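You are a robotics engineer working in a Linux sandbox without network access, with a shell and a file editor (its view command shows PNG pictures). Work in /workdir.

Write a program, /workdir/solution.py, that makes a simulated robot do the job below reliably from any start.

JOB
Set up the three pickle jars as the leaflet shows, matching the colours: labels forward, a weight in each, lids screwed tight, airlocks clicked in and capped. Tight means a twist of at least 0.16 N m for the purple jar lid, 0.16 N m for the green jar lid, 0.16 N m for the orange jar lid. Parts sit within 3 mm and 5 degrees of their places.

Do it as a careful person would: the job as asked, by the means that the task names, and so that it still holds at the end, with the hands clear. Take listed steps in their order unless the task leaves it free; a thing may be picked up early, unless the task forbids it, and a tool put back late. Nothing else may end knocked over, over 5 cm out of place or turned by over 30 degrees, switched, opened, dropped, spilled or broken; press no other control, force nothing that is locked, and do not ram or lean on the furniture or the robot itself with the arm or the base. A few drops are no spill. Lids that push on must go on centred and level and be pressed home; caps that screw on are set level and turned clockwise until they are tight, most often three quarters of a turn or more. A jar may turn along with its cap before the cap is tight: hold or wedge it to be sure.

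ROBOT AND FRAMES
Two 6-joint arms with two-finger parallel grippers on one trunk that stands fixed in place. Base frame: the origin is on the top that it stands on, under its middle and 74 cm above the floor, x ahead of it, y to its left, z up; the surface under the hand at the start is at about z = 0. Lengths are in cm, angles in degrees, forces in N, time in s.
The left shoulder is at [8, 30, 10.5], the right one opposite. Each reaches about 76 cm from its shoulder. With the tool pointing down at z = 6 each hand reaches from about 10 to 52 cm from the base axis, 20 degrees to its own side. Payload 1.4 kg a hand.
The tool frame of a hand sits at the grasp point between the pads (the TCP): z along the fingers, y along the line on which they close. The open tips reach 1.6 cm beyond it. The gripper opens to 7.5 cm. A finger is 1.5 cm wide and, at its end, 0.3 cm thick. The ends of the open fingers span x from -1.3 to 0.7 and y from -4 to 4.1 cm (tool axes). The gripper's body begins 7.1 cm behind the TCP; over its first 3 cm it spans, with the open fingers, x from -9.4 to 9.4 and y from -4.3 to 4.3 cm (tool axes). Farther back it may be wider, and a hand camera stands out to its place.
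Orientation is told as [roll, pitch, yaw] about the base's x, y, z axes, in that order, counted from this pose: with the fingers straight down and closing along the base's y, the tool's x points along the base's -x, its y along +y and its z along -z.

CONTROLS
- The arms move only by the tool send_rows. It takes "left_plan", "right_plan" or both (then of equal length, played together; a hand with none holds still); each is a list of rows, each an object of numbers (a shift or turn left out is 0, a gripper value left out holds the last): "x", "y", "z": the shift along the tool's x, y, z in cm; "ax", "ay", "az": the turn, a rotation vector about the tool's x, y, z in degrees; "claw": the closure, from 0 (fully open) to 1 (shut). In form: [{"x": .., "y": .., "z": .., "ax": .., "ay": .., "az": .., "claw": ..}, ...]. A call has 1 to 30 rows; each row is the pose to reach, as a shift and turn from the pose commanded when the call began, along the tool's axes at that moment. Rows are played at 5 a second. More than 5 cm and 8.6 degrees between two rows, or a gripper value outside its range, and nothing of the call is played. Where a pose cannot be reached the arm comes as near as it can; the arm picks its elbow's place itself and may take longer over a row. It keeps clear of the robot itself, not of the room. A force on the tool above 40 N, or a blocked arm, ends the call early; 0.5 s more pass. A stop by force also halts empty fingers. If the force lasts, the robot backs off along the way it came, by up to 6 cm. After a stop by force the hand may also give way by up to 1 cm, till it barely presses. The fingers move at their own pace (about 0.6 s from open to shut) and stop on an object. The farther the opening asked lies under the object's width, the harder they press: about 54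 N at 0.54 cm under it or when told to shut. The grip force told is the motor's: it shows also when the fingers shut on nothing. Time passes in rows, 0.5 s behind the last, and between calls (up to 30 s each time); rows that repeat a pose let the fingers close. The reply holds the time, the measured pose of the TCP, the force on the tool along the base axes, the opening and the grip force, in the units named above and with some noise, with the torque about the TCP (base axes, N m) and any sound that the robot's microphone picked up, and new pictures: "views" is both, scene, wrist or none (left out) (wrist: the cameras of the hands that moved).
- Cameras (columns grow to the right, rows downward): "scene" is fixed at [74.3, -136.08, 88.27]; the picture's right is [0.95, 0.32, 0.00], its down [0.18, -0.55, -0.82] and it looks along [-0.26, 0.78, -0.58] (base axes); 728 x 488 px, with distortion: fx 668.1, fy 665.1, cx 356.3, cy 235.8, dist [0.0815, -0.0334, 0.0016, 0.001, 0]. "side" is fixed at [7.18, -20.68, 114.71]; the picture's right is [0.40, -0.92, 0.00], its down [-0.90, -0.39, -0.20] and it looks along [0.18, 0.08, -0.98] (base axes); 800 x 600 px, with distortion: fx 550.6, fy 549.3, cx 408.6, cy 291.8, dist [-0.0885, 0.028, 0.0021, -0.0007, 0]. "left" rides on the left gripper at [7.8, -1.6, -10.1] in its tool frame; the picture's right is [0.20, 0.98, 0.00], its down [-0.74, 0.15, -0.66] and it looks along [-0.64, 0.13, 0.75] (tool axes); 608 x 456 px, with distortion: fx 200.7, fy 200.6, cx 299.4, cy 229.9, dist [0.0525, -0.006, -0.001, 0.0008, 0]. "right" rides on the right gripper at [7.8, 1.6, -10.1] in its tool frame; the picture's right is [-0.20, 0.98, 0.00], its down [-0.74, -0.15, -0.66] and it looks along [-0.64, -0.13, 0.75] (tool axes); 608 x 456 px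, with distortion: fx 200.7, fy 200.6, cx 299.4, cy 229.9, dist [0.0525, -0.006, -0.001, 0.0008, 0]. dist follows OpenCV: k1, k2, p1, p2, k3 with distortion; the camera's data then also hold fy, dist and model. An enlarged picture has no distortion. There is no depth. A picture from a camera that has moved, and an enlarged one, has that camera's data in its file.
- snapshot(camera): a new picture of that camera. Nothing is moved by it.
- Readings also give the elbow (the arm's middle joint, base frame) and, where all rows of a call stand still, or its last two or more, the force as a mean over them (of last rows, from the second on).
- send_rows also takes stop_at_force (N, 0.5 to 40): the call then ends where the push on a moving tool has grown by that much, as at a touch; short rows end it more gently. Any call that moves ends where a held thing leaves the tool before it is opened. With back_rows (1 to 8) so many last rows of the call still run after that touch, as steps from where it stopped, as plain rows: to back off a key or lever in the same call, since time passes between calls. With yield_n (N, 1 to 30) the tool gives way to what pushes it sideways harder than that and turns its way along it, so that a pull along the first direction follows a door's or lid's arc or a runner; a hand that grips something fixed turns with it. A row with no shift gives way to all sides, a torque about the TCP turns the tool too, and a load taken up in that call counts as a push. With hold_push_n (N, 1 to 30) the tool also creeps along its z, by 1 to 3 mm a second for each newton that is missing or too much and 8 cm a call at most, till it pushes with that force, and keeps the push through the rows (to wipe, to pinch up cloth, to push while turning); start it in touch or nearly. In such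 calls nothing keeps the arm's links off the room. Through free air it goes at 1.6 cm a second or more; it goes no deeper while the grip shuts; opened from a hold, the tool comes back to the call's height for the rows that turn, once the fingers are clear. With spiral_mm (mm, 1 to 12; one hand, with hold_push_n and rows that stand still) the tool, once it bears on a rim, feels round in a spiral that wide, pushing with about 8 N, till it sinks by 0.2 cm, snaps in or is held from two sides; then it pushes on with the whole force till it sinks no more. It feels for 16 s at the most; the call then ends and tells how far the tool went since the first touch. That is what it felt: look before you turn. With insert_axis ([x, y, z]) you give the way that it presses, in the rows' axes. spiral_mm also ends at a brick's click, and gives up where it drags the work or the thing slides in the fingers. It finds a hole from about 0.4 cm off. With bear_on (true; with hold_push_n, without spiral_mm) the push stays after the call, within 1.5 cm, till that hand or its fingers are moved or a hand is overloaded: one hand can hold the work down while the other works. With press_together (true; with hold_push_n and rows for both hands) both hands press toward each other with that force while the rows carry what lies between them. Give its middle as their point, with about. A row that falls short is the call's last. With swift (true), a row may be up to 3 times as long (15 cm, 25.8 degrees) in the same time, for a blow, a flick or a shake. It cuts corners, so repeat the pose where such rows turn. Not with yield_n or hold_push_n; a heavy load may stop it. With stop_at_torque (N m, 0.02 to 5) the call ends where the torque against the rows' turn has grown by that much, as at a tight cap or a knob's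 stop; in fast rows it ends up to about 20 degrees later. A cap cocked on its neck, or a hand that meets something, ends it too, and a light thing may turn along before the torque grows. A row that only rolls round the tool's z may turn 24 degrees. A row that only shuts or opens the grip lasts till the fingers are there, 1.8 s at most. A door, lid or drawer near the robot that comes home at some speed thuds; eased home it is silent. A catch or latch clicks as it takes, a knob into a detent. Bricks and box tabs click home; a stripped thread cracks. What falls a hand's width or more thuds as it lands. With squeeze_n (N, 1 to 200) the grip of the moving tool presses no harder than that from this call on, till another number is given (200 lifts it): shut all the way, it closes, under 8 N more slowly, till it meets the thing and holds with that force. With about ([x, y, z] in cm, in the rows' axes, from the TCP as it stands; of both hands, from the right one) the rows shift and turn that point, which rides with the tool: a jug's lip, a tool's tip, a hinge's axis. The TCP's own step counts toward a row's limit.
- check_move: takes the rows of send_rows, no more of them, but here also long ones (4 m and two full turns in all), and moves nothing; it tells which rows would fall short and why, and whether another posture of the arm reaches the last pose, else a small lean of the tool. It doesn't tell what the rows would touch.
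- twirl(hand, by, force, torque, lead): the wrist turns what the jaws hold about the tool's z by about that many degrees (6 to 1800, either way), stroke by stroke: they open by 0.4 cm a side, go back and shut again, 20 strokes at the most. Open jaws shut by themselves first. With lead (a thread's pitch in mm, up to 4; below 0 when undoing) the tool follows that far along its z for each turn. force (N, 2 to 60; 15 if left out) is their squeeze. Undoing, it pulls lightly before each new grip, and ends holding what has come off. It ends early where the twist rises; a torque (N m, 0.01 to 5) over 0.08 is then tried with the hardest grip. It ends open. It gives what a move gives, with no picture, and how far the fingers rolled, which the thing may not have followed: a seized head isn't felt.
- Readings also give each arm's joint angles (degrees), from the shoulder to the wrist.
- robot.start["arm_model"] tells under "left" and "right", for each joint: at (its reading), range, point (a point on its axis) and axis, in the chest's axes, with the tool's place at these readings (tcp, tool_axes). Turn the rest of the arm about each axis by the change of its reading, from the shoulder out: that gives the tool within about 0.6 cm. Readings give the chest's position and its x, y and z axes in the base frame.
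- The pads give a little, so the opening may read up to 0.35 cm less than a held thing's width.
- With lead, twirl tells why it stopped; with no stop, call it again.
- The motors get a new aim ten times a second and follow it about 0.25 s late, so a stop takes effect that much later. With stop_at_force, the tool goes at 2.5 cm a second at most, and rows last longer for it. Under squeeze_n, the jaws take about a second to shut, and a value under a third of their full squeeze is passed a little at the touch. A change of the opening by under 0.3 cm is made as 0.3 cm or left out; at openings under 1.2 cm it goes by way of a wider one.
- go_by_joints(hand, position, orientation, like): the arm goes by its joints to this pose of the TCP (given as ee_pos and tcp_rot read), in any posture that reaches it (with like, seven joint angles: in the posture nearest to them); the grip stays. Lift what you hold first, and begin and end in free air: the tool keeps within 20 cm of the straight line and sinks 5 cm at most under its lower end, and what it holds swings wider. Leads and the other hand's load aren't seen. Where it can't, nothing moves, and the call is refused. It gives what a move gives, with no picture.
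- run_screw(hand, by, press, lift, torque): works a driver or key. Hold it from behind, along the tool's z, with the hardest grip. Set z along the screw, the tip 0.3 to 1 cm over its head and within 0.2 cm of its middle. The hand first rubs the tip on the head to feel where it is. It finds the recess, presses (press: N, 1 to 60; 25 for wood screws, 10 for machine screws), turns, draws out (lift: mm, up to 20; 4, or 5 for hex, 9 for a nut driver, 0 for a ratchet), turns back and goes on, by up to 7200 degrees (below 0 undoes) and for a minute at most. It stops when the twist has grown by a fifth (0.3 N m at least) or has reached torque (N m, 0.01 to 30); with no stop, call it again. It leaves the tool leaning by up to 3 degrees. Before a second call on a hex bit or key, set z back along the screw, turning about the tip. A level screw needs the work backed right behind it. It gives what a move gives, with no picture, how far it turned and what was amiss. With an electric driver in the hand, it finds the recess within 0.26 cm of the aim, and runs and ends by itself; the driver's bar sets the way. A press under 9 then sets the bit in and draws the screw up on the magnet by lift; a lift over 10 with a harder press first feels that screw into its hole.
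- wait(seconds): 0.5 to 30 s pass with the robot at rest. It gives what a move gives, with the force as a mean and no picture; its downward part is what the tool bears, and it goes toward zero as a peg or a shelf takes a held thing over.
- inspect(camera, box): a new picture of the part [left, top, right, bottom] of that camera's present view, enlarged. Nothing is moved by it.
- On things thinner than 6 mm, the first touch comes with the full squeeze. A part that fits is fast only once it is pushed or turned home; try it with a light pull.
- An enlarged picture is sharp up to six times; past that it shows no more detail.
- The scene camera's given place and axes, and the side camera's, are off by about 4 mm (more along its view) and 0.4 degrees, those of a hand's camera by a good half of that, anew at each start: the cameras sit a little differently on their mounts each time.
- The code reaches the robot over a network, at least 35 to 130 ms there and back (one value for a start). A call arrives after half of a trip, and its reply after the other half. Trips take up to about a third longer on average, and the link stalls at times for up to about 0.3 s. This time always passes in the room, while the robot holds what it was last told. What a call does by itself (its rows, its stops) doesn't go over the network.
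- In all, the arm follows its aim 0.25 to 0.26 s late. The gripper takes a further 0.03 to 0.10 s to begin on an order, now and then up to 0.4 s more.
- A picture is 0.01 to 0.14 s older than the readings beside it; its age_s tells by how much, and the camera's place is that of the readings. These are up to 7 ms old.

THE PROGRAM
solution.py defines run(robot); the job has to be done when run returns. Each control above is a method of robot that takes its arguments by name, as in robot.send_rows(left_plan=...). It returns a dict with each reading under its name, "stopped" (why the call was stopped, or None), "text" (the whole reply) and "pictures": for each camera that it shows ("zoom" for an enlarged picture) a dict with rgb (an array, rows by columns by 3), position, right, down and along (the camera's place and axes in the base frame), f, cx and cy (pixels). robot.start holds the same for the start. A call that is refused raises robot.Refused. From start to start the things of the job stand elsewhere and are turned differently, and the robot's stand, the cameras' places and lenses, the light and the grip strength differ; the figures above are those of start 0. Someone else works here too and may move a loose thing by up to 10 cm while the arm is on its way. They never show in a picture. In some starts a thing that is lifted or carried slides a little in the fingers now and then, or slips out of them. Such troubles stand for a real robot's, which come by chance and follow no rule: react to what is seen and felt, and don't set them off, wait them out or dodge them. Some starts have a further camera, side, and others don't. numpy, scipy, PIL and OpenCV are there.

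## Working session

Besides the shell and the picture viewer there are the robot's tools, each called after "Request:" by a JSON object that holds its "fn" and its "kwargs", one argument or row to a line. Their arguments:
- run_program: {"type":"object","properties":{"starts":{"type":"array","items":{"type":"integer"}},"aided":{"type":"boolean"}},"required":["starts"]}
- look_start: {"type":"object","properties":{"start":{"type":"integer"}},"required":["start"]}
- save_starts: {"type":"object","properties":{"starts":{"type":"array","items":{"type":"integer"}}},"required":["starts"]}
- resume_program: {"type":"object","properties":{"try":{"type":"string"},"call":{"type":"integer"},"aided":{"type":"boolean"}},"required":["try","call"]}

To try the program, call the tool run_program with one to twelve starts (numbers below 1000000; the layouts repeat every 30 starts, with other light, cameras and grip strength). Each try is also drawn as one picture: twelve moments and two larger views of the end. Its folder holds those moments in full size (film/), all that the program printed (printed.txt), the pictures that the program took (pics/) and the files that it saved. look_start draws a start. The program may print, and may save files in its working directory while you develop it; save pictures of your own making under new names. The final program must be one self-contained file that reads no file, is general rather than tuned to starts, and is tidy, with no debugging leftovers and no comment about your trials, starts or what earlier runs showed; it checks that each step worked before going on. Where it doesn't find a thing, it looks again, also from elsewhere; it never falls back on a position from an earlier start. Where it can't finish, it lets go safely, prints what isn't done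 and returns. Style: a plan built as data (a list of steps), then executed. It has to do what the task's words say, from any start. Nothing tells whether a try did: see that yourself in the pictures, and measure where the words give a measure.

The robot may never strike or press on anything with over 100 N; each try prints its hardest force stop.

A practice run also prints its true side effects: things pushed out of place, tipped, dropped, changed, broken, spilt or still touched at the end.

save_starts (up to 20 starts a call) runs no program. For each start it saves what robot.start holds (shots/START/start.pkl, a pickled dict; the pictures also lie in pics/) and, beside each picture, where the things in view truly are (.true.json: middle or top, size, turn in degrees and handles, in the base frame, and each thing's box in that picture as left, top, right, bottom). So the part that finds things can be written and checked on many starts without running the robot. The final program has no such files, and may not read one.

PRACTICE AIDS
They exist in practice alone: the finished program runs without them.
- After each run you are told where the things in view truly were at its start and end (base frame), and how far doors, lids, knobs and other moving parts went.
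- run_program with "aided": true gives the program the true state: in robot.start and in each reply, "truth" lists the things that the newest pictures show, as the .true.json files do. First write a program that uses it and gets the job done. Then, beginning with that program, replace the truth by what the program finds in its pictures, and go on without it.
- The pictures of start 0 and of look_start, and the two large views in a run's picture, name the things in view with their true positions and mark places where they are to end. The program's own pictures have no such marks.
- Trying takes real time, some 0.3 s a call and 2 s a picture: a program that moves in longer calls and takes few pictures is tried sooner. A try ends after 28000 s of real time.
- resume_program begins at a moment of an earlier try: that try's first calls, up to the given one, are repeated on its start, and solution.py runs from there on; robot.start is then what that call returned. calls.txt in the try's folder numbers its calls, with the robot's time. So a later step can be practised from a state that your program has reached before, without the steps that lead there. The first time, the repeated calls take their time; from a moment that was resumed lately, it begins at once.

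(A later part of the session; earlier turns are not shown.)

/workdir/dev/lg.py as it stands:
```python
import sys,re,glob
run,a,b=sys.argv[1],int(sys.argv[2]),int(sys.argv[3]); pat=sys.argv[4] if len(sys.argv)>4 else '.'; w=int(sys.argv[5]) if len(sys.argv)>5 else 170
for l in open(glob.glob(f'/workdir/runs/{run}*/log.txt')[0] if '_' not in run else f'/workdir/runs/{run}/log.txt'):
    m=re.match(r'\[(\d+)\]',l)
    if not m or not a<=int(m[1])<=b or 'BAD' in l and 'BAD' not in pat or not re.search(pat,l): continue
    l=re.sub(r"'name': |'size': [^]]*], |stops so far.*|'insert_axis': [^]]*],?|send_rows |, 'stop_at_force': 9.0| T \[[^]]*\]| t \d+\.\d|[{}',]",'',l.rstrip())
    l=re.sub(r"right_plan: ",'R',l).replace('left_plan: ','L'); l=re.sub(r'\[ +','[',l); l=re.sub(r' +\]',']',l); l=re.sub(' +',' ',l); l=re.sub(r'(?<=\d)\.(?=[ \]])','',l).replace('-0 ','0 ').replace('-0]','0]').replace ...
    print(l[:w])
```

```bash
cd /workdir/src; cat i_finder.py
```

```text
# ---------------------------------------------------------------- finding the things

# A weight may pass for a cap, but no cap for a weight; so the weight is tried first.
WANTED = [(kind, colour) for kind in ('lid', 'airlock', 'jar') for colour in COLOURS] + 3 * [('weight', None), ('cap', None)]
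# The pieces that tell a part from others of its colour, and how well one of them and the whole have to fit.
TELLING = {'jar': ([0], 0.33), 'weight': ([1], 0.42), 'lid': ([2, 3], 0.45), 'airlock': ([2], 0.42), 'cap': ([1, 2], 0.48)}


def table_spots(step):
    """Spots of the table's plane about as far out as the arms reach."""
    spots = grid(np.arange(-4, 95, step), np.arange(-115, 115, step), (0,))
    return spots[np.min([norm(spots - base) for base in BASES.values()], 0) < 88]


def spots_round(middle, reach, step):
    return middle * [1, 1, 0] + grid(*2 * [np.arange(-reach, reach + 0.01, step)], (0,))


class Finder(Bench):
    def __init__(self, robot):
        super().__init__(robot)
        self.cameras = [FixedCamera(robot, name) for name in ('side', 'scene') if name in robot.start['pictures']]
        self.pockets = {}  # each colour's x along the rack
        self.homes = []  # the stand as it was first seen, if it has been
        self.lost = []  # things as they were last thought to be, before they were dropped or found to be gone

    def missing(self):
        return list(collections.Counter(WANTED) - collections.Counter((thing.kind, thing.colour) for thing in self.things))

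    def seat(self, kind, colour):
        return self.calibration.rack() @ frame([self.pockets[colour], 0, SHAPES[kind].seat])

    def fitted(self, kind, colour):
        return next((thing for thing in self.find(kind) if thing.pocket == colour), None)

    def on_table(self, kind, spots, tilts=None):
        """The poses in which a thing may lie at those of the spots that are free."""
        taken = ROBOT_SOLIDS + solids_of(self.things)
        return spread(stances(kind, tilts), spots[clearance(as_balls(spots[:, None] + Z), taken, 2.0) > 0.8])

    def places(self, kind):
        """The poses among which a thing is sought."""
        spots, rack = table_spots({'rack': 2, 'leaflet': 3, 'stand': 1.5}.get(kind, 0.8)), place(self.calibration.rack())
        if kind == 'rack':
            return spread(stances(kind), spots[(spots[:, 0] > 10) & (norm(spots) < 80)])
        poses = self.on_table(kind, spots[norm(spots - rack) < 70])
        if kind == 'leaflet':
            return poses[(norm(place(poses) - rack) > 20) & ((unit(place(poses) - rack) * poses[:, :3, 1]).sum(1) > 0.75)]
        return poses

    def seek_large(self, kind, eyes):
        """Find the rack, the leaflet or the stand. True if it is known now."""
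        if self.find(kind):
            return True
        thing = Thing(kind, None, np.eye(4))
        fits = [locate(self.view(eye, thing), thing, self.places(kind), 8, 5 if kind == 'leaflet' else 3) for eye in eyes]
        found = best_of(found for found in fits if found and found.quality > SEEN[kind] + 0.1 and found.in_sight > 0.45)
        if not found:
            return False
        thing.pose = found.pose
        self.things.append(thing)
        if kind == 'rack':
            self.calibration.state[-3:] = *place(thing.pose)[:2], bearing(thing.pose[:3, 0])
        elif kind == 'stand':
            self.homes = self.homes or [Thing(kind, None, thing.pose)]
            thing.pose = swung(thing.pose, 180 * (thing.pose[:3, 0] @ self.homes[0].pose[:3, 0] < 0))
        return True

    def identify(self, eye, colour, spot):
        """Enlarge a spot. Returns the part of this colour (None: white) that it shows most likely, and the merit of that."""
        view = self.view(eye, Thing('cap', None, frame(spot)), spot + grid((-4.5, 4.5), (-4.5, 4.5), (0, 9 if colour else 2)))
        choices = [(None, -1)]
        for kind in dict.fromkeys(kind for kind, wanted in WANTED if wanted == colour):
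            may_be_upset = any(old.kind == kind for old in self.lost)
            for tilt in SHAPES[kind].tilts[:None if may_be_upset else 1]:
                thing = Thing(kind, colour, frame(spot))
                found = self.locate_near(view, thing, spot, tilt)
                if found and found.in_sight > 0.45:
                    thing.pose = moved(found.pose, max(0, -thing.points(found.pose)[:, 2].min()) * Z)
                    if kind == 'jar':
                        note_labels(view, thing, found)
                    choices.append((thing, self.merit(thing, found)))
            if max(merit for _, merit in choices) > 0.05:
                break
        return max(choices, key=lambda choice: choice[1])

    def let_downs(self, thing):
        """How often a part like this has been thought to lie here, and was then missed."""
        return sum(old.kind == thing.kind and norm(old.middle - thing.middle) < 2 and old.upset == thing.upset for old in self.lost)

    def merit(self, thing, found):
        """How convincing a fit of a part is: above 0 if it will do."""
        pieces, least = TELLING[thing.kind]
        merit = (found.quality + np.take(found.by_piece, pieces).max()) / 2 - least - 0.1 * thing.upset
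        return min(merit, merit * ramp(found.in_sight, 0.4, 0.75)) - 0.06 * self.let_downs(thing)

    def pocket_spots(self):
        """The middles of the pockets that are thought to be empty."""
        spots = apply(self.calibration.rack(), np.outer(POCKETS, X))
        return [spot for spot in spots if all(norm((thing.middle - spot)[:2]) > 2.5 for thing in self.things if thing.kind in PARTS)]

    def locate_near(self, view, thing, spot, tilt):
        """The best fit of a part that rests near a spot, on the table or in the pocket there; or None."""
        count = 3 if thing.kind in ROUND and tilt % 180 == 0 else 6
        pocket = next((pocket for pocket in self.pocket_spots() if norm(pocket - spot) < 2.5), None)
        if pocket is None:
            return locate(view, thing, self.on_table(thing.kind, spots_round(spot, 4, 0.4), [tilt]), count, 1.0)
        poses = stances(thing.kind, (0, 25, 50, 180) if thing.kind == 'airlock' else [tilt])
        poses = spread(poses, spots_round(pocket, 0.5 if thing.kind == 'jar' else 2.5, 0.5) + POCKET_FLOOR * Z)
        on_tip = frame(spots_round(pocket, 1.3, 1.3) + POCKET_FLOOR * Z) if thing.kind == 'airlock' else ()
        return best_of([locate(view, thing, poses, count, 1.0), *(fit_resting(view, thing, pose, 0.6) for pose in on_tip)])

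    def candidates(self, eye):
        """Give the parts, with their merits, that this eye sees where one of the missing ones may be."""
        tried = []
        for kind, colour in self.missing():
            if (kind, colour) not in self.missing():
                continue
            sought = Thing(kind, colour, np.eye(4))
            view = self.view(eye, sought)
            if colour is None:
                view.screens += [thing.points() for thing in self.find('rack') + self.find('stand')]
            poses = likely_poses(view, sought, self.places(kind), 3 if colour else 8, 5)
            pockets = [spot for spot in self.pocket_spots() if view.shows(view.pixel(spot)) and eye in self.cameras]
            for spot in [place(pose @ frame(sought.shape.middle * Z)) * [1, 1, 0] for pose in poses] + pockets:
                if (kind, colour) in self.missing() and not any(old == colour and norm(at - spot) < 2.5 for old, at in tried):
                    tried.append((colour, spot))
                    yield self.identify(eye, colour, spot)

    def is_new(self, thing):
        """Whether a part is one of the missing ones, and at a free place."""
        others = solids_of(self.besides(*self.find('rack')))
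        return (thing.kind, thing.colour) in self.missing() and clearance(as_balls(thing.middle), others) > 0.5

    def seek_parts(self, eyes, checked):
        """Find those of the missing parts that these eyes see; go closer to doubtful ones, and note the spots checked."""
        doubtful = []
        for eye in eyes:
            for thing, merit in self.candidates(eye):
                if merit > 0.12 and self.is_new(thing) and not thing.upset:
                    self.things.append(thing)
                elif merit > -0.1:
                    doubtful.append((thing, merit))
        for thing, merit in sorted(doubtful, key=lambda choice: -choice[1]):
            spot = thing.middle * [1, 1, 0]
            looks = sum(norm(spot - old) < 2.5 for old in checked)
            if self.is_new(thing) and looks < (3 if merit > -0.03 else 1):
                checked.append(spot)
                self.allow_for_missing()
                with contextlib.suppress(Trouble):
                    arm = self.arm_for(spot)
                    self.engage(arm)
                    self.face(arm, thing.middle, 14, bearing(spot - BASES[arm.hand]) + (0, 70, -70)[looks], 15)
                    thing, merit = self.identify(arm, thing.colour, spot)
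                if merit > 0 and self.is_new(thing):
                    self.things.append(thing)

    def allow_for_missing(self):
        """Keep the arms above the parts that may be anywhere."""
        height = max(({'jar': 9.6, 'airlock': 7.6}.get(kind, 2.5) for kind, _ in self.missing()), default=0)
        self.unseen = [block(200, 200, 0, height)] if height else []

    def eyes(self):
        return self.cameras + [arm for arm in self.arms.values() if arm.calibrated]

    def poses_to_search_from(self):
        """Move the arms to one pose after another, and give the eyes that have a new view each time."""
        yield self.eyes()
        for hand, outward in itertools.product(('right', 'left'), (-15, -45, PARKING)):
            with contextlib.suppress(Trouble):
                self.rise(self.arms[hand])
                self.park(self.arms[hand], outward)
                yield self.eyes()
        for arm in (self.arms['right'], self.arms['left']):
            for distance, heading in itertools.product((45, 22, 65), range(-60, 91, 30)):
                spot = BASES[arm.hand] * [1, 1, 0] + distance * spin(Z, heading if arm.hand == 'right' else -heading)[:3, 0]
                if clearance(as_balls(spot + Z), self.walls + solids_of(self.find('leaflet'))) > 3:
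                    with contextlib.suppress(Trouble):
                        self.engage(arm)
                        self.face(arm, spot, 22, tilt=10)
                        yield [arm]

    def search(self):
        """Look from ever new places until no part is missing."""
        checked = []
        for eyes in self.poses_to_search_from():
            self.seek_large('stand', eyes)
            self.seek_parts(eyes, checked)
            self.allow_for_missing()
            if not self.missing():
                return self.fence_in()
        self.unseen = []
        raise NotFound('not found: ' + ', '.join(str(Thing(*wanted, None)) for wanted in self.missing()))

    def forget(self, thing):
        self.things.remove(thing)
        self.lost.append(thing)

    def lose(self, thing):
        self.forget(thing)
        raise Trouble(f'the {thing} is no longer where it was')

    def review(self, *exempt):
        """Check with the fixed cameras that the loose things are where they were."""
        unchecked = [thing for thing in self.besides(*exempt) if thing.loose and not self.let_downs(thing)]
        for camera in self.cameras:
            view = camera.look() if unchecked else None
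            for thing in unchecked[:]:
                view.screens = self.screens(thing)
                if view.shows(view.pixel(thing.points())).all() and view.hides(thing.points()).mean() < 0.1:
                    poses = spread(thing.pose[None], spots_round(0 * Z, 0.8, 0.4))
                    if contrasts(view, likeness(view, thing), thing.kind, poses).max() > 0.2:
                        unchecked.remove(thing)
                    elif all(self.measure(eye, thing) is None for eye in self.cameras):
                        self.lose(thing)

    def read_label(self, jar):
        """Turn a jar's frame so that its label is in front."""
        def sure():
            return np.ptp(np.sort(jar.labels)[-2:]) > 0.6

        for camera in self.cameras:
            if not sure():
                self.measure(camera, jar, 0.5)
        arm = self.arm_for(jar.middle)
        azimuths = bearing(jar.pose[:3, 1]) + 90 * np.arange(4)
        for face in np.argsort(np.abs(wrapped(azimuths - bearing(jar.middle - BASES[arm.hand])))):
            if not sure() and jar.labels[face] > -0.7:
                with contextlib.suppress(Trouble):
                    self.engage(arm)
                    self.face(arm, jar.middle, 10, azimuths[face], 25)
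                    self.measure(arm, jar)
        face = np.argmax(jar.labels)
        jar.pose, jar.labels = jar.pose @ FACES[face], np.roll(jar.labels, -face)

    def align(self, camera):
        """Correct a fixed camera's pose, so that it sees the rack where the arm does."""
        rack, = self.find('rack')
        view = self.view(camera, rack, rack.points() + 3 * np.sign(rack.points() - rack.middle))
        leeway = freedom(rack.pose, place(camera.pose), camera.pose[:3, :3], [0.6, 0.6, 0.7], [0.4] * 3)
        found = fit(view, rack, rack.pose, leeway, search_reaches(3 * view.focal[0] / view.depth(rack.middle)))
        if found.quality > SEEN['rack'] and found.in_sight > 0.3:
            camera.pose = rack.pose @ np.linalg.inv(found.pose) @ camera.pose

    def read_rack(self):
        """Turn the rack's frame so that its labels are in front, and tell the pockets by their colours."""
        rack, = self.find('rack')
        leaflet, = self.find('leaflet')
        labels = np.zeros((2, 3, 3))
        likelier = 180 * ((leaflet.middle - rack.middle) @ rack.pose[:3, 1] < 0)
        for along, side in itertools.product((0, -8, 8), (likelier, likelier + 180)):
            with contextlib.suppress(Trouble):
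                arm = self.arm_for(place(rack.pose @ spin(Z, side) @ frame(-40 * Y)))
                self.engage(arm)
                self.face(arm, place(rack.pose @ spin(Z, side) @ frame([along, -4.5, 1])), 12, bearing(rack.pose[:3, 1]) + side)
                seen = self.sight_rack(arm)
                labels += rack_labels(self.view(arm, rack), rack.pose if seen is None else seen)
            (best, face, order), (second, *_), *_ = sorted(
                ((labels[face, range(3), order].sum(), face, order)
                 for face in range(2) for order in itertools.permutations(range(3))), reverse=True)
            if best > second + 0.2:
                self.calibration.state[-1] += 180 * face
                rack.pose = self.calibration.rack()
                self.pockets = {COLOURS[colour]: x for colour, x in zip(order, POCKETS)}
                return
        raise Trouble("the rack's labels cannot be made out")

    def survey(self):
        """Find the rack and the leaflet, and learn the errors of the right arm and the fixed cameras."""
        self.things, self.unseen = [], [block(200, 200, 0, 9.6)]
        for outward in (None, PARKING, -15, -45):
            for arm in self.arms.values() if outward else ():
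                with contextlib.suppress(Trouble):
                    self.park(arm, outward)
            if self.seek_large('rack', self.cameras) and any(
                    self.seek_large('leaflet', eyes) for eyes in (self.cameras, self.arms.values())):
                break
        else:
            raise Trouble('the rack and the leaflet are not both in sight')
        self.fence_in()
        self.park(self.arms['left'])
        self.calibrate(self.arms['right'])
        self.park(self.arms['right'])
        for camera in self.cameras:
            self.align(camera)
```

```bash
cd /workdir/src; cat j_handling.py
```

```text
# ---------------------------------------------------------------- taking things up and bringing them somewhere

SQUEEZE = {'jar': 50, 'weight': 40, 'lid': 40, 'airlock': 40, 'cap': 20, 'stand': 40}
TIPPING = {'jar': 0, 'weight': 48, 'lid': 15, 'cap': 15}  # a lean from which a part safely drops onto its foot


class Handler(Finder):
    def __init__(self, robot):
        super().__init__(robot)
        self.under_way = []  # things for which others are being cleared away

    def among(self, things):
        """For each arm, the solids that it has to keep clear of among these things."""
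        return {arm: self.solids(arm, things) for arm in self.arms.values()}

    def rests(self, thing, others, tilt=None):
        """Poses, by spot and yaw, amid the things and so on the table, at the spots where a thing has room."""
        amid = cv2.convexHull(np.float32([other.middle[:2] for other in self.things] + [base[:2] for base in BASES.values()]))
        spots = np.array([spot for spot in grid(np.arange(8, 70, 4), np.arange(-72, 72, 4))
                          if cv2.pointPolygonTest(amid, tuple(spot), True) > 0])
        poses = resting(thing, spots, np.arange(0, 360, 30.0), tilt)
        room = room_round(thing, poses, ROBOT_SOLIDS + solids_of(others + self.homes))
        return poses[np.argsort(-room.max(1))[:max(12, (room.max(1) > 3.5).sum())]]

    def next_move(self, thing, goals, extras, others):
        """The next move that brings a thing nearer to one of the goals among these other things, or None."""
        return cheapest_move(thing, goals, extras, self.rests(thing, others), self.among(others))

    def bring(self, thing, goals, extras):
        """Take a thing up so that it can go to one of the goals. Returns the move that has begun."""
        for _ in range(30):
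            self.review(thing)
            if thing.kind == 'jar' and not thing.upset:
                self.read_label(thing)
            move = self.next_move(thing, goals, extras, self.besides(thing))
            if move is None:
                self.get_at(thing, goals, extras)
            elif self.pick(thing, move):
                if move.final:
                    return move
                self.put_down(move.arm, move.end[None])
        raise Trouble(f'the {thing} could not be taken up')

    def shift(self, thing, goals, extras=0.0):
        """Put a thing on the table at one of the goals."""
        move = self.bring(thing, goals, np.reshape(extras, (-1, 1)))
        self.put_down(move.arm, move.end[None])

    def approach(self, arm, thing, hover, opening):
        """Go to a pose over a thing and measure it. Returns its pose, or None if it lies otherwise than planned."""
        self.engage(arm)
        arm.set_opening(opening)
        self.travel(arm, hover)
        return self.sight(arm, thing, 1.0)

    def sight(self, arm, thing, doubt):
        """The pose of a thing under the hand, or None if it lies otherwise than was thought."""
        before = thing.pose @ frame(thing.shape.middle * Z)
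        seen = self.measure(arm, thing, doubt)
        if seen is None:
            arm.shunned.append(arm.tool)
            self.lose(thing)
        change = between(before, thing.pose @ frame(thing.shape.middle * Z))
        if norm(change[:3]) < 1.0 and norm(change[3:]) < 6:
            return None if thing.labels.argmax() else seen
        thing.labels = 0.5 * thing.labels
        return None

    def take(self, arm, thing, pose, grasp, squeeze):
        """Come down on a thing that lies at this pose, and shut the fingers on it."""
        arm.settle(moved(pose @ grasp, 0.5 * Z), 0.4)
        arm.settle(pose @ grasp, 0.15)
        arm.grip(thing, squeeze, width_for(thing, grasp))
        arm.held, arm.hold = thing, np.linalg.inv(arm.tool) @ pose
        arm.hold[1, 3] -= place(arm.hold @ grasp @ frame(Z))[1]
        arm.first_hold = arm.hold

    def pick(self, thing, move):
        """Take a thing and lift it. False if that has to be planned anew."""
        arm, rise = move.arm, RISE[thing.kind] * Z
        thing.pose = move.start
        seen = self.approach(arm, thing, moved(move.tools[0], rise), opening_for(thing, move.grasp))
        if seen is None:
            return False
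        arm.settle(moved(seen @ move.grasp, rise), 0.2)
        seen = self.sight(arm, thing, 0.5)
        if seen is None:
            return False
        arm.shunned.append(move.tools[0])
        self.take(arm, thing, seen, move.grasp, SQUEEZE[thing.kind])
        arm.shunned.pop()
        arm.withdraw(3 * Z)
        self.measure_held(arm)
        shift, turn = slide(arm.first_hold, arm.hold)
        if shift > 1.0 or turn > 12:
            self.touch_down(arm, seen)
        return arm.held is not None

    def easiest(self, arm, ends, extras=0.0):
        """Of these poses, the one to which the arm best brings its load as that sits in the fingers."""
        grasp = np.linalg.inv(arm.hold)
        tools, solids, opening = ends @ grasp, self.solids(arm), opening_for(arm.held, grasp)
        costs = extras + hardship(arm, tools, opening, solids, 0.1) + 0.3 * hardship(arm, moved(tools, 3 * Z), opening, solids, 0.1)
        if not np.isfinite(costs.min()):
            raise Askew(f'the {arm.held} sits too askew in the fingers')
        return ends[costs.argmin()]

    def carry(self, arm, ends, height, extras=0.0):
        """Bring the load to a height over the easiest of these poses, which is returned."""
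        end = self.easiest(arm, ends, extras)
        self.travel(arm, moved(end @ np.linalg.inv(arm.hold), height * Z))
        self.measure_held(arm)
        return self.easiest(arm, end[None])

    def lower(self, arm, pose, height, tolerance):
        """Bring the load to a height over a pose close by."""
        arm.settle(moved(pose @ np.linalg.inv(arm.hold), height * Z), tolerance)

    def let_go(self, arm):
        arm.check_load()
        thing = arm.held
        thing.pose, arm.held = arm.load, None
        arm.release(min(FULLY_OPEN, arm.opening + (0.75 if thing.kind == 'weight' else 1.65)))
        arm.withdraw(RISE[thing.kind] * Z)

    def put_down(self, arm, ends, extras=0.0):
        try:
            end = self.carry(arm, ends, 3, extras)
        except Askew:
            arm.hold = arm.first_hold
            end = self.easiest(arm, ends, extras)
            self.travel(arm, moved(end @ np.linalg.inv(arm.hold), 4 * Z))
        self.touch_down(arm, end)

    def touch_down(self, arm, end):
        """Lower the load until it rests on the table at about this pose, and let it go."""
        thing = arm.held
        with contextlib.suppress(Trouble):
            self.lower(arm, end, 0.7, 0.25)
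        arm.press(2)
        self.let_go(arm)
        tips = thing.kind in ROUND and 12 < lean(end) < 60
        thing.pose = frame(place(end) * [1, 1, 0]) if tips else end
        self.sight(arm, thing, 1.0)

    def set_aside(self, arm):
        """Put the load down at a free spot close by."""
        thing = arm.held
        rests = self.rests(thing, self.besides(thing)).reshape(-1, 4, 4)
        room = room_round(thing, rests, self.solids(arm))
        self.put_down(arm, rests, np.where(room < 0.5, np.inf, 3 * ramp(room, 3.5, 0) + 0.03 * norm(place(rests) - place(arm.tool))))

    def set_upright(self):
        """Turn the parts that have fallen over back onto their feet; those on their heads by way of their sides."""
        for thing in self.things * 2:
            if thing.upset:
                tilt = 90 if lean(thing.pose) > 150 else TIPPING[thing.kind]
                rests = self.rests(thing, self.besides(thing), tilt).reshape(-1, 4, 4)
                self.shift(thing, rests, 0.03 * norm(place(rests) - thing.middle))

    def recover(self):
        """After trouble, get both hands empty and clear of things."""
        for arm in self.arms.values():
            arm.take(self.robot.wait(seconds=0.5))
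            if arm.has_lost_load:
                self.forget(arm.held)
                arm.held = None
            if arm.gripping and not arm.held:
                arm.set_opening(arm.opening + 1.6)
            self.rise(arm)
            if arm.held:
                self.measure_held(arm)
                self.set_aside(arm)

    def get_at(self, thing, goals, extras):
        """Drag a thing that cannot be taken up where it lies, or clear away something that is in the way."""
        ends = np.array([thing.middle, place(goals[0])])
        near = sorted((other for other in self.besides(thing, *self.under_way) if other.loose),
                      key=lambda other: min(solid.distance(ends).min() for solid in other.solids()))
        for away in [[]] + [[other] for other in near[:5]] + [near[:count] for count in (2, 3, 5, len(near))]:
            others = self.besides(thing, *away)
            action = away and self.next_move(thing, goals, extras, others) or cheapest_drag(thing, self.among(others))
            if action:
                return self.clear_for(thing, action, away) if away else self.drag(thing, action)
        self.forget(thing)
        raise Trouble(f'the {thing} is out of reach')

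    def clear_for(self, thing, action, blockers):
        """Set aside the one of the blockers that is most in the way of an action."""
        arm, tools = action.arm, action.tools
        needed = np.concatenate([carried(tools, hand_balls(arm.hand, FULLY_OPEN)), arm_balls(arm.hand, backward(arm.hand, tools))], 1)
        needed = np.vstack([*needed, as_balls(thing.points())])
        blocker = min(blockers, key=lambda other: clearance(needed, other.solids(), 20))
        rests = self.rests(blocker, self.besides(blocker)).reshape(-1, 4, 4)
        gaps = np.array([clearance(needed, blocker.solids(rest), 6) for rest in rests])
        if blocker.kind == 'stand':
            gaps[rests[:, :3, 0] @ self.homes[0].pose[:3, 0] < 0.2] = 0
        self.under_way.append(thing)
        try:
            self.shift(blocker, rests, np.where(gaps < 2, np.inf, 6 - gaps + 0.03 * norm(place(rests) - blocker.middle)))
        finally:
            self.under_way.pop()

    def drag(self, thing, drag):
        arm = drag.arm
        seen = self.approach(arm, thing, drag.tools[1], 0)
        if seen is None:
            return
        hook = moved(drag.hook, thing.middle * [1, 1, 0] + (place(seen) - place(thing.pose)))
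        arm.settle(moved(hook, 0.6 * Z), 0.3)
        arm.press(2)
        arm.move(moved(arm.tool, drag.pull), 0.3, **arm.pushing(2))
        arm.withdraw(4 * Z)
        for pose in moved(thing.pose, np.outer((1, 0.5, 0), drag.gain)):
            thing.pose = pose
            if self.measure(arm, thing, 1.5) is not None:
                return
        self.lose(thing)
```

```bash
cd /workdir/src; cat k_job.py
```

```text
# ---------------------------------------------------------------- the job

# How each part is set on its seat: how high over it the hand stops, the push that follows, and how high it then rests.
SETTING = {'jar': (0.5, 3, 0), 'weight': (0.3, 1.5, 0), 'lid': (1.1, 3, 0.8), 'airlock': (0.25, 0, 0.15), 'cap': (0.15, 3, 0)}
TWIST = 0.3  # N m; well over the 0.16 that count as tight
THREAD = 700  # about how far a lid turns from resting on its thread to tight
ATTEMPTS = 10
BACKED_OFF = frame(-3.5 * Z)
# Where a part is aimed at, from its seat, in one try after another.
GROPING = np.vstack([np.zeros((2, 3)), 0.25 * spin(Z, [0, 180, 60, 240, 120, 300])[:, :3, 0]])


class Job(Handler):
    def entries(self, thing, colour):
        """The poses from which a part goes into its seat."""
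        return likenesses(thing, moved(self.seat(thing.kind, colour), (thing.shape.entry + 0.5) * Z))

    def order(self):
        """The pockets, beginning with the one that the others would stand in front of."""
        return sorted(COLOURS, key=lambda colour: -min(norm(place(self.seat('jar', colour)) - base) for base in BASES.values()))

    def in_its_turn(self, thing, colour):
        """The other things as they will stand when a part's turn comes."""
        turns = list(itertools.product(PARTS, self.order()))
        before = turns[:turns.index((thing.kind, colour))]
        return ([Thing(kind, pocket, self.seat(kind, pocket), pocket) for kind, pocket in before]
                + [other for other in self.besides(thing) if (other.kind, other.colour) not in before
                   and other.kind not in ('stand', *PARTS[:PARTS.index(thing.kind)])] + self.homes)

    def lay_out(self):
        """Fetch the parts that would be hard to reach once the jars stand in the rack."""
        for thing in sorted((thing for thing in self.things if thing.kind in PARTS and thing.loose),
                            key=lambda thing: min(norm(thing.middle - base) for base in BASES.values())):
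            colour = thing.colour or self.order()[-1]
            solids = self.among(self.in_its_turn(thing, colour))
            if taking_cost(thing, solids) < 5:
                continue
            rests = self.rests(thing, self.besides(thing))
            parking = {arm: grasp_costs(arm, thing, rests.reshape(-1, 4, 4), solids[arm]) for arm in solids}
            ending = {arm: grasp_costs(arm, thing, self.entries(thing, colour), solids[arm]) + blindness(thing) for arm in solids}
            self.shift(thing, rests.reshape(-1, 4, 4), onward_costs(thing, rests, parking, ending))

    def aim(self, arm, kind, colour):
        """A seat as the arm has to aim at it from here, and how surely: 2 by the lid under it, 1 by the rack, else 0."""
        rack = self.sight_rack(arm)
        seat = self.seat(kind, colour) if rack is None else rack @ frame([self.pockets[colour], 0, SHAPES[kind].seat])
        if kind in ('airlock', 'cap') and place(arm.camera)[2] > SHAPES['lid'].seat + 3.3:
            lid = self.measure(arm, self.fitted('lid', colour), 0.4)
            if lid is not None and lean(lid) < 3:
                off = place(lid) + (SHAPES[kind].seat - SHAPES['lid'].seat) * Z - place(seat)
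                if norm(off[:2]) < 0.6 and abs(off[2]) < 0.7:
                    return moved(seat, off), 2
        return seat, int(rack is not None)

    def line_up(self, arm, colour, entry, offset):
        """Bring the load close over its seat, turned like the entry pose. Returns the pose that it is to sink to."""
        thing = arm.held
        turn = bearing(entry[:3, 0]) - bearing(self.seat(thing.kind, colour)[:3, 0])
        too_low = thing.shape.seat + 4.5 - place(arm.camera)[2]  # seen edge-on, a seat's distance is unsure
        if too_low > 0:
            with contextlib.suppress(Trouble):
                arm.settle(moved(arm.tool, too_low * Z), 0.4)
        aims = []
        for tolerance in (0.15, 0.1):
            aims.insert(0, self.aim(arm, thing.kind, colour))
            seat = moved(swung(max(aims, key=lambda aim: aim[1])[0], turn), offset)
            self.lower(arm, seat, thing.shape.entry + 0.6, tolerance)
            self.measure_held(arm)
        if thing.labels.argmax():
            raise Trouble(f'the label of the {thing} is not in front')
        self.lower(arm, seat, thing.shape.entry + 0.3, 0.07)
        return seat

    def sink(self, arm, seat):
        """Lower the load into its seat. False if it has come down on the rim, or beside it."""
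        height, push, rest = SETTING[arm.held.kind]
        if arm.held.kind in ROUND:
            arm.squeeze(LIGHT)
        with contextlib.suppress(Trouble):
            self.lower(arm, seat, height, 0.07 if arm.held.kind == 'weight' else 0.2)
            if push:
                arm.press(push)
        arm.check_load()
        if arm.held.kind == 'airlock' and norm((place(arm.load) - place(self.seat('airlock', arm.held.colour)))[:2]) > 0.8:
            return False
        return place(arm.load)[2] - place(seat)[2] < (rest + arm.held.shape.entry) / 2

    def put_in(self, kind, colour):
        """Set a part on its seat, unless it is there."""
        if self.fitted(kind, colour):
            return
        parts = [thing for thing in self.find(kind) if thing.loose and thing.colour in (None, colour)]
        thing = min(parts, key=lambda thing: taking_cost(thing, self.among(self.besides(thing))))
        arm = self.bring(thing, self.entries(thing, colour), blindness(thing)).arm
        entry = self.carry(arm, self.entries(thing, colour), 1.5)
        snaps = arm.snaps
        for offset in GROPING:
            seat = self.line_up(arm, colour, entry, offset)
            if self.sink(arm, seat):
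                break
            arm.withdraw(1.5 * Z)
            self.measure_held(arm)
        else:
            raise Trouble(f'the {thing} does not go in')
        self.let_go(arm)
        rest = SETTING[kind][2] * Z
        thing.pose, thing.pocket, thing.clicked = moved(self.seat(kind, colour), rest), colour, arm.snaps > snaps
        if kind == 'weight':
            self.centre(arm, thing, seat)
        self.confirm(arm, thing, moved(seat, rest - offset))

    def off_centre(self, arm, weight):
        """Where a weight is seen, and how far from the axis of its jar; that is zero unless both are made out."""
        jar, points = self.fitted('jar', weight.pocket), weight.points()
        view = self.view(arm, weight, points + 0.75 * np.sign(points - weight.middle))
        disc = best_of(fit_resting(view, weight, moved(weight.pose, shift), 0.25) for shift in GROPING[1:])
        view.screens.append(weight.points(disc.pose))
        shift = place(disc.pose) - place(weight.pose)
        starts = moved(jar.pose, [shift, shift * Z])
        glass = best_of(fit(view, jar, start, freedom(start, place(disc.pose), np.eye(3), [0.25, 0.25, 0.05], [1, 1, 2]))
                        for start in starts)
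        to_disc = place(disc.pose @ frame(0.45 * Z)) - place(view.pose)
        to_axis = place(glass.pose @ frame((weight.shape.seat - jar.shape.seat + 0.45) * Z)) - place(view.pose)
        return place(disc.pose), (to_disc * to_axis[2] / to_disc[2] - to_axis) * (min(disc.quality, glass.quality) > 0.5)

    def centre(self, arm, weight, seat):
        """A weight has play in its jar: take it anew and set it right until it lies in the middle."""
        grasp = np.linalg.inv(arm.hold)
        for _ in range(3):
            seen, off = self.off_centre(arm, weight)
            if not 0.18 < norm(off) < 0.6:
                return
            pose = moved(seat, (seen - place(seat)) * [1, 1, 0])
            arm.settle(moved(pose @ grasp, 1.5 * Z), 0.1)
            self.take(arm, weight, pose, grasp, LIGHT)
            self.sink(arm, moved(pose, -off))
            self.let_go(arm)
            weight.pose = self.seat('weight', weight.pocket)

    def confirm(self, arm, thing, expected):
        """Check that a part that has been let go stands at its place; in doubt, from other sides too."""
        astray = []
        for turn in (None, 0, 50, -50):
            if turn is not None:
                self.face(arm, thing.middle, 8, bearing(thing.middle - BASES[arm.hand]) + turn)
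                expected = thing.pose
            seen = self.measure(arm, thing, 0.5)
            if seen is not None:
                off = place(seen) - place(expected)
                if norm(off[:2]) < 0.45 and abs(off[2]) < 0.6 and lean(seen) < 7:
                    return
                astray.append(seen)
            if len(astray) == 2:
                break
        if not astray:
            self.lose(thing)
        thing.pose, thing.pocket = astray[-1], None
        raise Trouble(f'the {thing} does not sit right')

    def reach_over(self, thing, choices, extras, opening):
        """Go over a fitted part with the easiest of some tool poses. Returns the arm, that pose, and where the part is seen."""
        solids, both = self.among(self.besides(thing)), np.stack([choices, choices @ BACKED_OFF], 1)
        costs = {arm: extras + hardship(arm, both, opening, solids[arm]) @ [1, 0.3] + 3 * (not arm.calibrated) for arm in solids}
        arm = min(costs, key=lambda arm: costs[arm].min())
        if not np.isfinite(costs[arm].min()):
            raise Trouble(f'the {thing} is out of reach')
        tool = choices[costs[arm].argmin()]
        self.engage(arm)
        arm.set_opening(opening)
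        self.travel(arm, tool @ BACKED_OFF)
        seen = self.measure(arm, thing, 0.5)
        if seen is None:
            arm.shunned.append(tool)
            self.lose(thing)
        return arm, tool, seen

    def stroke(self, arm, lid, point):
        """The tool poses of the longest clockwise turn about a point on the lid."""
        azimuths = bearing(point - BASES[arm.hand]) + np.arange(60, -61, -5)
        strokes = []
        for tilt in (20, 25, 15, 30, 35, 40, 45):
            tools = frame(point) @ facing(azimuths, tilt) @ frame(-Z)
            easy = hardship(arm, tools, FULLY_OPEN, self.solids(arm, self.besides(lid))) < 3
            strokes += [tools[list(run)] for fine, run in itertools.groupby(range(len(tools)), easy.__getitem__) if fine]
        longest = max(strokes, key=lambda tools: min(len(tools), 19), default=())
        if len(longest) < 5:
            raise Trouble(f'there is no room to turn the {lid}')
        return longest

    def screw_lid(self, colour):
        """Run the lid down with a light grip, then turn it firmly until it resists twice at the start of a stroke."""
        self.put_in('lid', colour)
        lid = self.fitted('lid', colour)
        azimuths, tilts = grid(AZIMUTHS, (20, 30, 40)).T
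        grip = lid.shape.grip_z * Z
        arm, _, seen = self.reach_over(lid, frame(place(lid.pose) + grip) @ facing(azimuths, tilts) @ frame(-Z), tilts / 20, FULLY_OPEN)
        point, first, stops = place(seen) + grip, lid.turned, 0
        tools = self.stroke(arm, lid, point)
        self.travel(arm, within_limits(arm, tools[0] @ BACKED_OFF))
        while stops < 2:
            if lid.turned > first + 2 * THREAD:
                raise Trouble(f'the {lid} does not get tight')
            sunk = SETTING['lid'][2] * (min(lid.turned, THREAD) - min(first, THREAD)) / THREAD
            arm.settle(moved(tools[0], -sunk * Z), 0.15)
            arm.grip(lid, LIGHT)
            if stops or lid.turned > THREAD:
                arm.squeeze(30)
            start = arm.tool
            turns = turned(start, np.outer(-5 * np.arange(1, len(tools)), Z), point)
            stopped = arm.follow(turns, stop_at_torque=TWIST, **arm.pushing(3))
            angle = norm(between(start, arm.tool)[3:])
            lid.turned += angle
            stops = stops + 1 if 'torque' in (stopped or '') and angle < 20 else 0
            arm.release(7.2)
            if stops < 2:
                arm.follow(np.array([*turns[:int(angle / 5)][::-1], start]))
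        arm.withdraw(RISE['lid'] * Z)
        lid.pose = self.seat('lid', colour)
        self.confirm(arm, lid, self.aim(arm, 'lid', colour)[0])

    def click_airlock(self, colour):
        """Set the airlock into its grommet, take it anew from above and press it home."""
        self.put_in('airlock', colour)
        airlock = self.fitted('airlock', colour)
        if airlock.clicked:
            return
        azimuths, tilts = grid(AZIMUTHS, (10, 20, 30, 40)).T
        choices = frame(place(airlock.pose) + 5.6 * Z) @ facing(azimuths, tilts) @ frame(-Z)
        opening = airlock.shape.grip_width + PLAY['airlock']
        arm, tool, seen = self.reach_over(airlock, choices, np.abs(tilts - 15) / 15, opening)
        arm.settle(moved(tool, place(seen @ frame(5.6 * Z)) - place(airlock.pose) - 5.6 * Z), 0.1)
        arm.grip(airlock, LIGHT)
        arm.squeeze(200)
        snaps = arm.snaps
        arm.bear_down(32)
        airlock.clicked = arm.snaps > snaps
        arm.release(opening)
        arm.withdraw(3 * Z)
        if not airlock.clicked:
            raise Trouble(f'the {airlock} has not clicked')
        airlock.pose = self.seat('airlock', colour)

    def put_stand_back(self):
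        """Put the airlock stand back, if it has been set aside or pushed."""
        for stand, home in zip(self.find('stand'), self.homes):
            change = between(home.pose, stand.pose)
            if norm(change[:3]) > 3 or norm(change[3:]) > 18:
                self.shift(stand, home.pose[None])

    def check_stand(self):
        """Look at the airlock stand anew, and put it back if need be."""
        self.clear_hands()
        for stand in self.find('stand'):
            self.things.remove(stand)
            if not self.seek_large('stand', self.cameras) and any(self.measure(eye, stand) is not None for eye in self.cameras):
                self.things.append(stand)
        if self.homes and not any(self.seek_large('stand', eyes) for eyes in self.poses_to_search_from()):
            raise Trouble('the airlock stand is not in sight')
        self.put_stand_back()

    def empty_hands(self):
        """Set down, straight below, whatever is still held."""
        for arm in self.arms.values():
            if arm.held:
                arm.move(moved(arm.tool, -place(arm.tool)[2] * Z), 0.5, stop_at_force=GENTLE)
                self.let_go(arm)

    def clear_hands(self):
        for arm in self.arms.values():
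            self.park(arm)

    def plan(self):
        """The steps of the job, each as what it is to do and a call that does it."""
        per_jar = [('stand the {} jar in its pocket, label forward', functools.partial(self.put_in, 'jar')),
                   ('put a weight in the {} jar', functools.partial(self.put_in, 'weight')),
                   ('screw the {} lid on', self.screw_lid),
                   ('click the {} airlock in', self.click_airlock),
                   ('cap the {} airlock', functools.partial(self.put_in, 'cap'))]
        return [('bring the parts within reach', self.lay_out),
                ('put the airlock stand back', self.put_stand_back),
                *((text.format(colour), functools.partial(action, colour)) for text, action in per_jar for colour in self.order()),
                ('see that the airlock stand is at its place', self.check_stand),
                ('take the hands away', self.clear_hands)]

    def attempt(self, action):
        """Do a step, anew after any trouble. Returns the last trouble if it stays undone."""
        trouble = None
        for _ in range(ATTEMPTS):
            try:
                if trouble:
                    self.recover()
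                if self.arms['right'].calibrated and (trouble or self.missing()):
                    self.search()
                    self.set_upright()
                return action()
            except (Trouble, self.robot.Refused) as error:
                if isinstance(trouble, NotFound) and isinstance(error, NotFound):
                    return error
                trouble = error
        return trouble

    def execute(self, steps):
        """Do the steps in their order. True if all are done."""
        for index, (_, action) in enumerate(steps):
            trouble = self.attempt(action)
            if trouble:
                self.give_up()
                print(f'Stopped, because {trouble}. Not done:', *(text for text, _ in steps[index:]), sep='\n- ')
                return False
        return True

    def give_up(self):
        for action in (self.recover, self.put_stand_back, self.empty_hands, self.clear_hands):
            with contextlib.suppress(Trouble, self.robot.Refused):
                action()


def run(robot):
    job = Job(robot)
    looking = [('find the rack', job.survey), ("read the rack's labels", job.read_rack)]
    if job.execute(looking) and job.execute(job.plan()):
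        print('The three jars are set up.')
    else:
        print('The job is not finished.')
```

```bash
cd /workdir/dev; python lg.py 038_start66 75 290 '==|!!|~|SINK|  measure|^ *[0-9]+ send|^ *[0-9]+ go' 190 | grep -v identify | head -150
```

```text
[77] == lay_out
[79] == pick purple airlock@[60.86 -58.26 1.5] Move(right cost 12.3 final to [22.32 -13.1 1.48] tilts [39.01 15])
[82] m purple airlock ok q 0.46 vis 1.00 moved [-0.1 0 0.3 -1.6 1.3 -3.7] at [60.66 -58.53 1.45] lean 88.5 err [0.06 -0.33 -0.05] tilt 90 yaw -122.0 -124 right
[89] !! pick the right hand is held back
[89] !! lay_out the right hand is held back
[89] == recover
[92] == search
[92] == set_upright
[92] == lay_out
[95] m purple jar ok q 0.51 vis 0.55 moved [-0.2 -0.1 0 0 0 5] at [30.09 -30.46 4.69] lean 0.0 err [0.09 -0.16 -0.01] tilt 0 yaw 152.0 64 side labels [-1 0 0 -0.6]
[95] == pick purple airlock@[60.66 -58.53 1.5] Move(right cost 12.5 final to [21.1 -18.32 1.48] tilts [39.02 15])
[98] m purple airlock ok q 0.47 vis 1.00 moved [0 0 -0.2 0.3 -0.1 5.5] at [60.73 -58.37 1.51] lean 88.5 err [0.13 -0.17 0.01] tilt 90 yaw -122.0 -124 right
[100] m purple airlock ok q 0.41 vis 1.00 moved [0 -0.1 -0.2 -0.1 -0.2 -3.3] at [60.85 -58.25 1.56] lean 88.7 err [0.25 -0.05 0.06] tilt 90 yaw -122.0 -124 right
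[109] held purple airlock ok q 0.45 vis 0.97 moved [-0.2 -0.2 -0.1 -1 -0.4 3.6] at [61.07 -58.25 4.18] lean 89.4 err [0.17 -0.05 -0.02] tilt 90 yaw -34.0 -125 right
[109] == put_down right arr(1 4 4)
[112] held purple airlock ok q 0.52 vis 0.97 moved [0 0.1 0 0.4 0 -7] at [23.96 -20.08 4.56] lean 90.0 err [0.06 0.02 -0.04] tilt 91 yaw 60.0 -29 right
[118] ~ purple airlock [23.9 -20.1 4.6] -> [24.4 -20.3 1.5] yaw 60.0 60.0 tilt 90
[118] m purple airlock ok q 0.50 vis 1.00 moved [0 0 0.5 0.4 0.2 -1.1] at [24.43 -20.23 1.47] lean 89.8 err [0.03 0.07 -0.03] tilt 90 yaw 60.0 -30 right
[120] == get_at weight@[80.53 -37.82 1] arr(492 4 4) arr(492 1)
[120] == clear_for weight@[80.53 -37.82 1] Drag(right cost 8.5 gain [-3.17 0.91 0] tilt 73) [stand@[65.81 -33.92 0.9]]
[122] == pick stand@[65.81 -33.92 0.9] Move(right cost 10.3 via to [16 4 0] tilts [45 45])
[126] m stand ok q 0.95 vis 0.82 moved [-0.2 0.1 -0.2 0 0.1 -1] at [65.89 -34.19 0.71] lean 0.1 err [0.09 -0.29 -0.19] tilt 0 yaw -45.0 135 right
[132] m stand ok q 0.95 vis 0.83 moved [0.1 -0.1 -0.1 0 0.1 0.1] at [65.9 -34.02 0.83] lean 0.2 err [0.1 -0.12 -0.07] tilt 0 yaw -45.0 135 right
[138] == put_down right arr(1 4 4)
[147] ~ airlock stand [65.8 -33.9 0.9] -> [16.2 4.1 0.9] yaw -45.0 90.0 tilt 0
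[147] m stand ok q 0.82 vis 0.81 moved [-0.6 0.2 0.1 0 0 0.3] at [16.19 4.6 1.02] lean 0.0 err [-0.01 0.5 0.12] tilt 0 yaw 90.0 -90 right
[149] == pick stand@[16.19 4.6 0.9] Move(right cost 2.2 final to [20 -36 0] tilts [10.01 10])
[152] m stand ok q 0.68 vis 0.86 moved [0.5 -0.1 0.1 0 0 0.3] at [16.1 4.12 0.96] lean 0.0 err [-0.1 0.02 0.06] tilt 0 yaw 90.0 -89 right
[155] m stand ok q 0.59 vis 0.86 moved [-0.1 0 0.1 0 0 0] at [16.09 4.22 0.97] lean 0.0 err [-0.11 0.12 0.07] tilt 0 yaw 90.0 -89 right
[161] == put_down right arr(1 4 4)
[169] ~ airlock stand [16.2 4.1 0.9] -> [20.2 -36.0 0.9] yaw 90.0 -90.0 tilt 0
[169] m stand ok q 0.95 vis 0.88 moved [0 -0.1 0 0 0 0.5] at [20.1 -36 0.95] lean 0.0 err [-0.1 0 0.05] tilt 0 yaw -90.0 91 right
[171] == get_at weight@[80.53 -37.82 1] arr(492 4 4) arr(492 1)
[171] == drag weight@[80.53 -37.82 1] Drag(right cost 8.5 gain [-3.17 0.91 0] tilt 73)
[175] m weight ok q 0.67 vis 1.00 moved [0.1 0.1 0 0 0 0] at [80.63 -37.67 1.26] lean 0.0 err [0.33 0.23 0.06] tilt 0 yaw 125.0 0 right
[181] ~ pickle weight [80.3 -37.9 1.2] -> [77.8 -37.1 1.2] yaw 125.0 124.0 tilt 0
[181] m weight ok q 0.80 vis 1.00 moved [0.6 -0.3 0.2 0 0 0] at [78.02 -37.05 1.41] lean 0.0 err [0.22 0.05 0.21] tilt 0 yaw 124.0 0 right
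[183] == get_at weight@[78.02 -37.05 1] arr(492 4 4) arr(492 1)
[183] == drag weight@[78.02 -37.05 1] Drag(right cost 4.4 gain [-3.29 -0.25 0] tilt 62)
[186] m weight ok q 0.76 vis 1.00 moved [0 0.1 0.1 0 0 0] at [78 -36.99 1.32] lean 0.1 err [0.2 0.11 0.12] tilt 0 yaw 124.0 0 right
[193] ~ pickle weight [77.8 -37.1 1.2] -> [74.3 -37.1 1.2] yaw 124.0 124.0 tilt 0
[193] m weight ok q 0.73 vis 1.00 moved [-0.2 0.1 0.2 0 0 0] at [74.52 -37.12 1.43] lean 0.1 err [0.22 -0.02 0.23] tilt 0 yaw 124.0 0 right
[195] == get_at weight@[74.52 -37.12 1] arr(492 4 4) arr(492 1)
[195] == drag weight@[74.52 -37.12 1] Drag(right cost 2.8 gain [-3.28 0.34 0] tilt 50)
[198] m weight ok q 0.66 vis 1.00 moved [0.1 0.1 0 0 0 0] at [74.65 -36.97 1.19] lean 0.1 err [0.35 0.13 -0.01] tilt 0 yaw 124.0 0 right
[206] ~ pickle weight [74.3 -37.1 1.2] -> [70.4 -37.0 1.2] yaw 124.0 124.0 tilt 0
[206] m weight ok q 0.69 vis 1.00 moved [-0.7 -0.3 0.1 0 0 0] at [70.7 -36.9 1.34] lean 0.1 err [0.3 0.1 0.14] tilt 0 yaw 124.0 0 right
[208] == pick weight@[70.7 -36.9 1] Move(right cost 1.4 final to [20 0 0] tilts [48.12 48])
[211] m weight ok q 0.82 vis 1.00 moved [-0.1 -0.2 0 0 0 0] at [70.58 -37.11 1.23] lean 0.1 err [0.18 -0.11 0.03] tilt 0 yaw 124.0 -10 right
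[213] m weight ok q 0.79 vis 1.00 moved [0 -0.1 0 0 -0.1 0] at [70.6 -37.23 1.21] lean 0.2 err [0.2 -0.23 0.01] tilt 0 yaw 124.0 -10 right
[220] held weight ok q 0.78 vis 0.74 moved [-0.1 0 -0.1 -0.3 0.1 0.1] at [70.55 -37.03 4.24] lean 0.4 err [0.25 0.07 -0.06] tilt 1 yaw 124.0 -10 right
[220] == put_down right arr(1 4 4)
[223] held weight ok q 0.74 vis 0.74 moved [-0.1 0 -0.1 0 -0.1 0] at [20.02 -0.24 4.06] lean 0.4 err [0.12 0.26 0.16] tilt 1 yaw -166.0 60 right
[229] ~ pickle weight [19.9 -0.5 3.9] -> [20.2 0.2 1.2] yaw -166.0 -166.0 tilt 0
[229] m weight ok q 0.77 vis 1.00 moved [0.6 0 0.1 0 0 0] at [20.26 0.54 1.35] lean 0.0 err [0.06 0.34 0.15] tilt 0 yaw -166.0 60 right
[229] == put_stand_back
[231] == pick stand@[20.1 -36 0.9] Move(right cost 9.6 via to [12 4 0] tilts [10 10])
[235] m stand ok q 0.95 vis 0.84 moved [0 0 0 0 0 0.1] at [20.14 -36.03 0.92] lean 0.0 err [-0.06 -0.03 0.02] tilt 0 yaw -90.0 91 right
[236] m stand ok q 0.95 vis 0.85 moved [0 0 0 0 0 0] at [20.14 -36.04 0.91] lean 0.0 err [-0.06 -0.04 0.01] tilt 0 yaw -90.0 91 right
[240] == put_down right arr(1 4 4)
[249] ~ airlock stand [20.2 -36.0 0.9] -> [12.0 3.9 0.9] yaw -90.0 90.0 tilt 0
[249] m stand ok q 0.79 vis 0.89 moved [0.1 0 0.1 0 0 0.3] at [11.97 3.94 1.01] lean 0.0 err [-0.03 0.04 0.11] tilt 0 yaw 90.0 -90 right
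[251] == pick stand@[11.97 3.94 0.9] Move(right cost 5.6 final to [65.81 -33.92 0] tilts [45.01 45])
[254] m stand ok q 0.87 vis 0.84 moved [-0.2 0 0.1 0 0.1 -0.2] at [11.98 4.16 1.01] lean 0.1 err [-0.02 0.26 0.11] tilt 0 yaw 90.0 -90 right
[256] m stand ok q 0.79 vis 0.85 moved [-0.4 0.1 0.1 0 0 -0.1] at [12.04 4.54 1] lean 0.1 err [0.04 0.64 0.1] tilt 0 yaw 90.0 -90 right
[260] == put_down right arr(1 4 4)
[264] !! put_down the stand has slipped out of the fingers
[264] !! put_stand_back the stand has slipped out of the fingers
[264] == recover
[268] == search
[269] ~ airlock stand [12.0 3.9 0.9] -> [65.0 -33.9 9.4] yaw 90.0 -44.0 tilt 1
[271] == set_upright
[271] == put_stand_back
[273] == get_at stand@[63.04 -23.46 0.9] arr(1 4 4) [[0]]
[273] !! get_at the stand is out of reach
[273] !! put_stand_back the stand is out of reach
[273] == recover
[276] == search
[277] ~ airlock stand [65.0 -33.9 9.4] -> [64.6 -33.9 10.2] yaw -44.0 -44.0 tilt 1
[279] == set_upright
[279] == put_stand_back
[281] == get_at stand@[62.43 -22.51 0.9] arr(1 4 4) [[0]]
[281] !! get_at the stand is out of reach
[281] !! put_stand_back the stand is out of reach
[281] == recover
[284] == search
[285] ~ airlock stand [64.6 -33.9 10.2] -> [64.6 -33.9 10.3] yaw -44.0 -43.0 tilt 1
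[287] == set_upright
[287] == put_stand_back
[289] == get_at stand@[62.32 -22.31 0.9] arr(1 4 4) [[0]]
[289] !! get_at the stand is out of reach
[289] !! put_stand_back the stand is out of reach
[289] == recover
```

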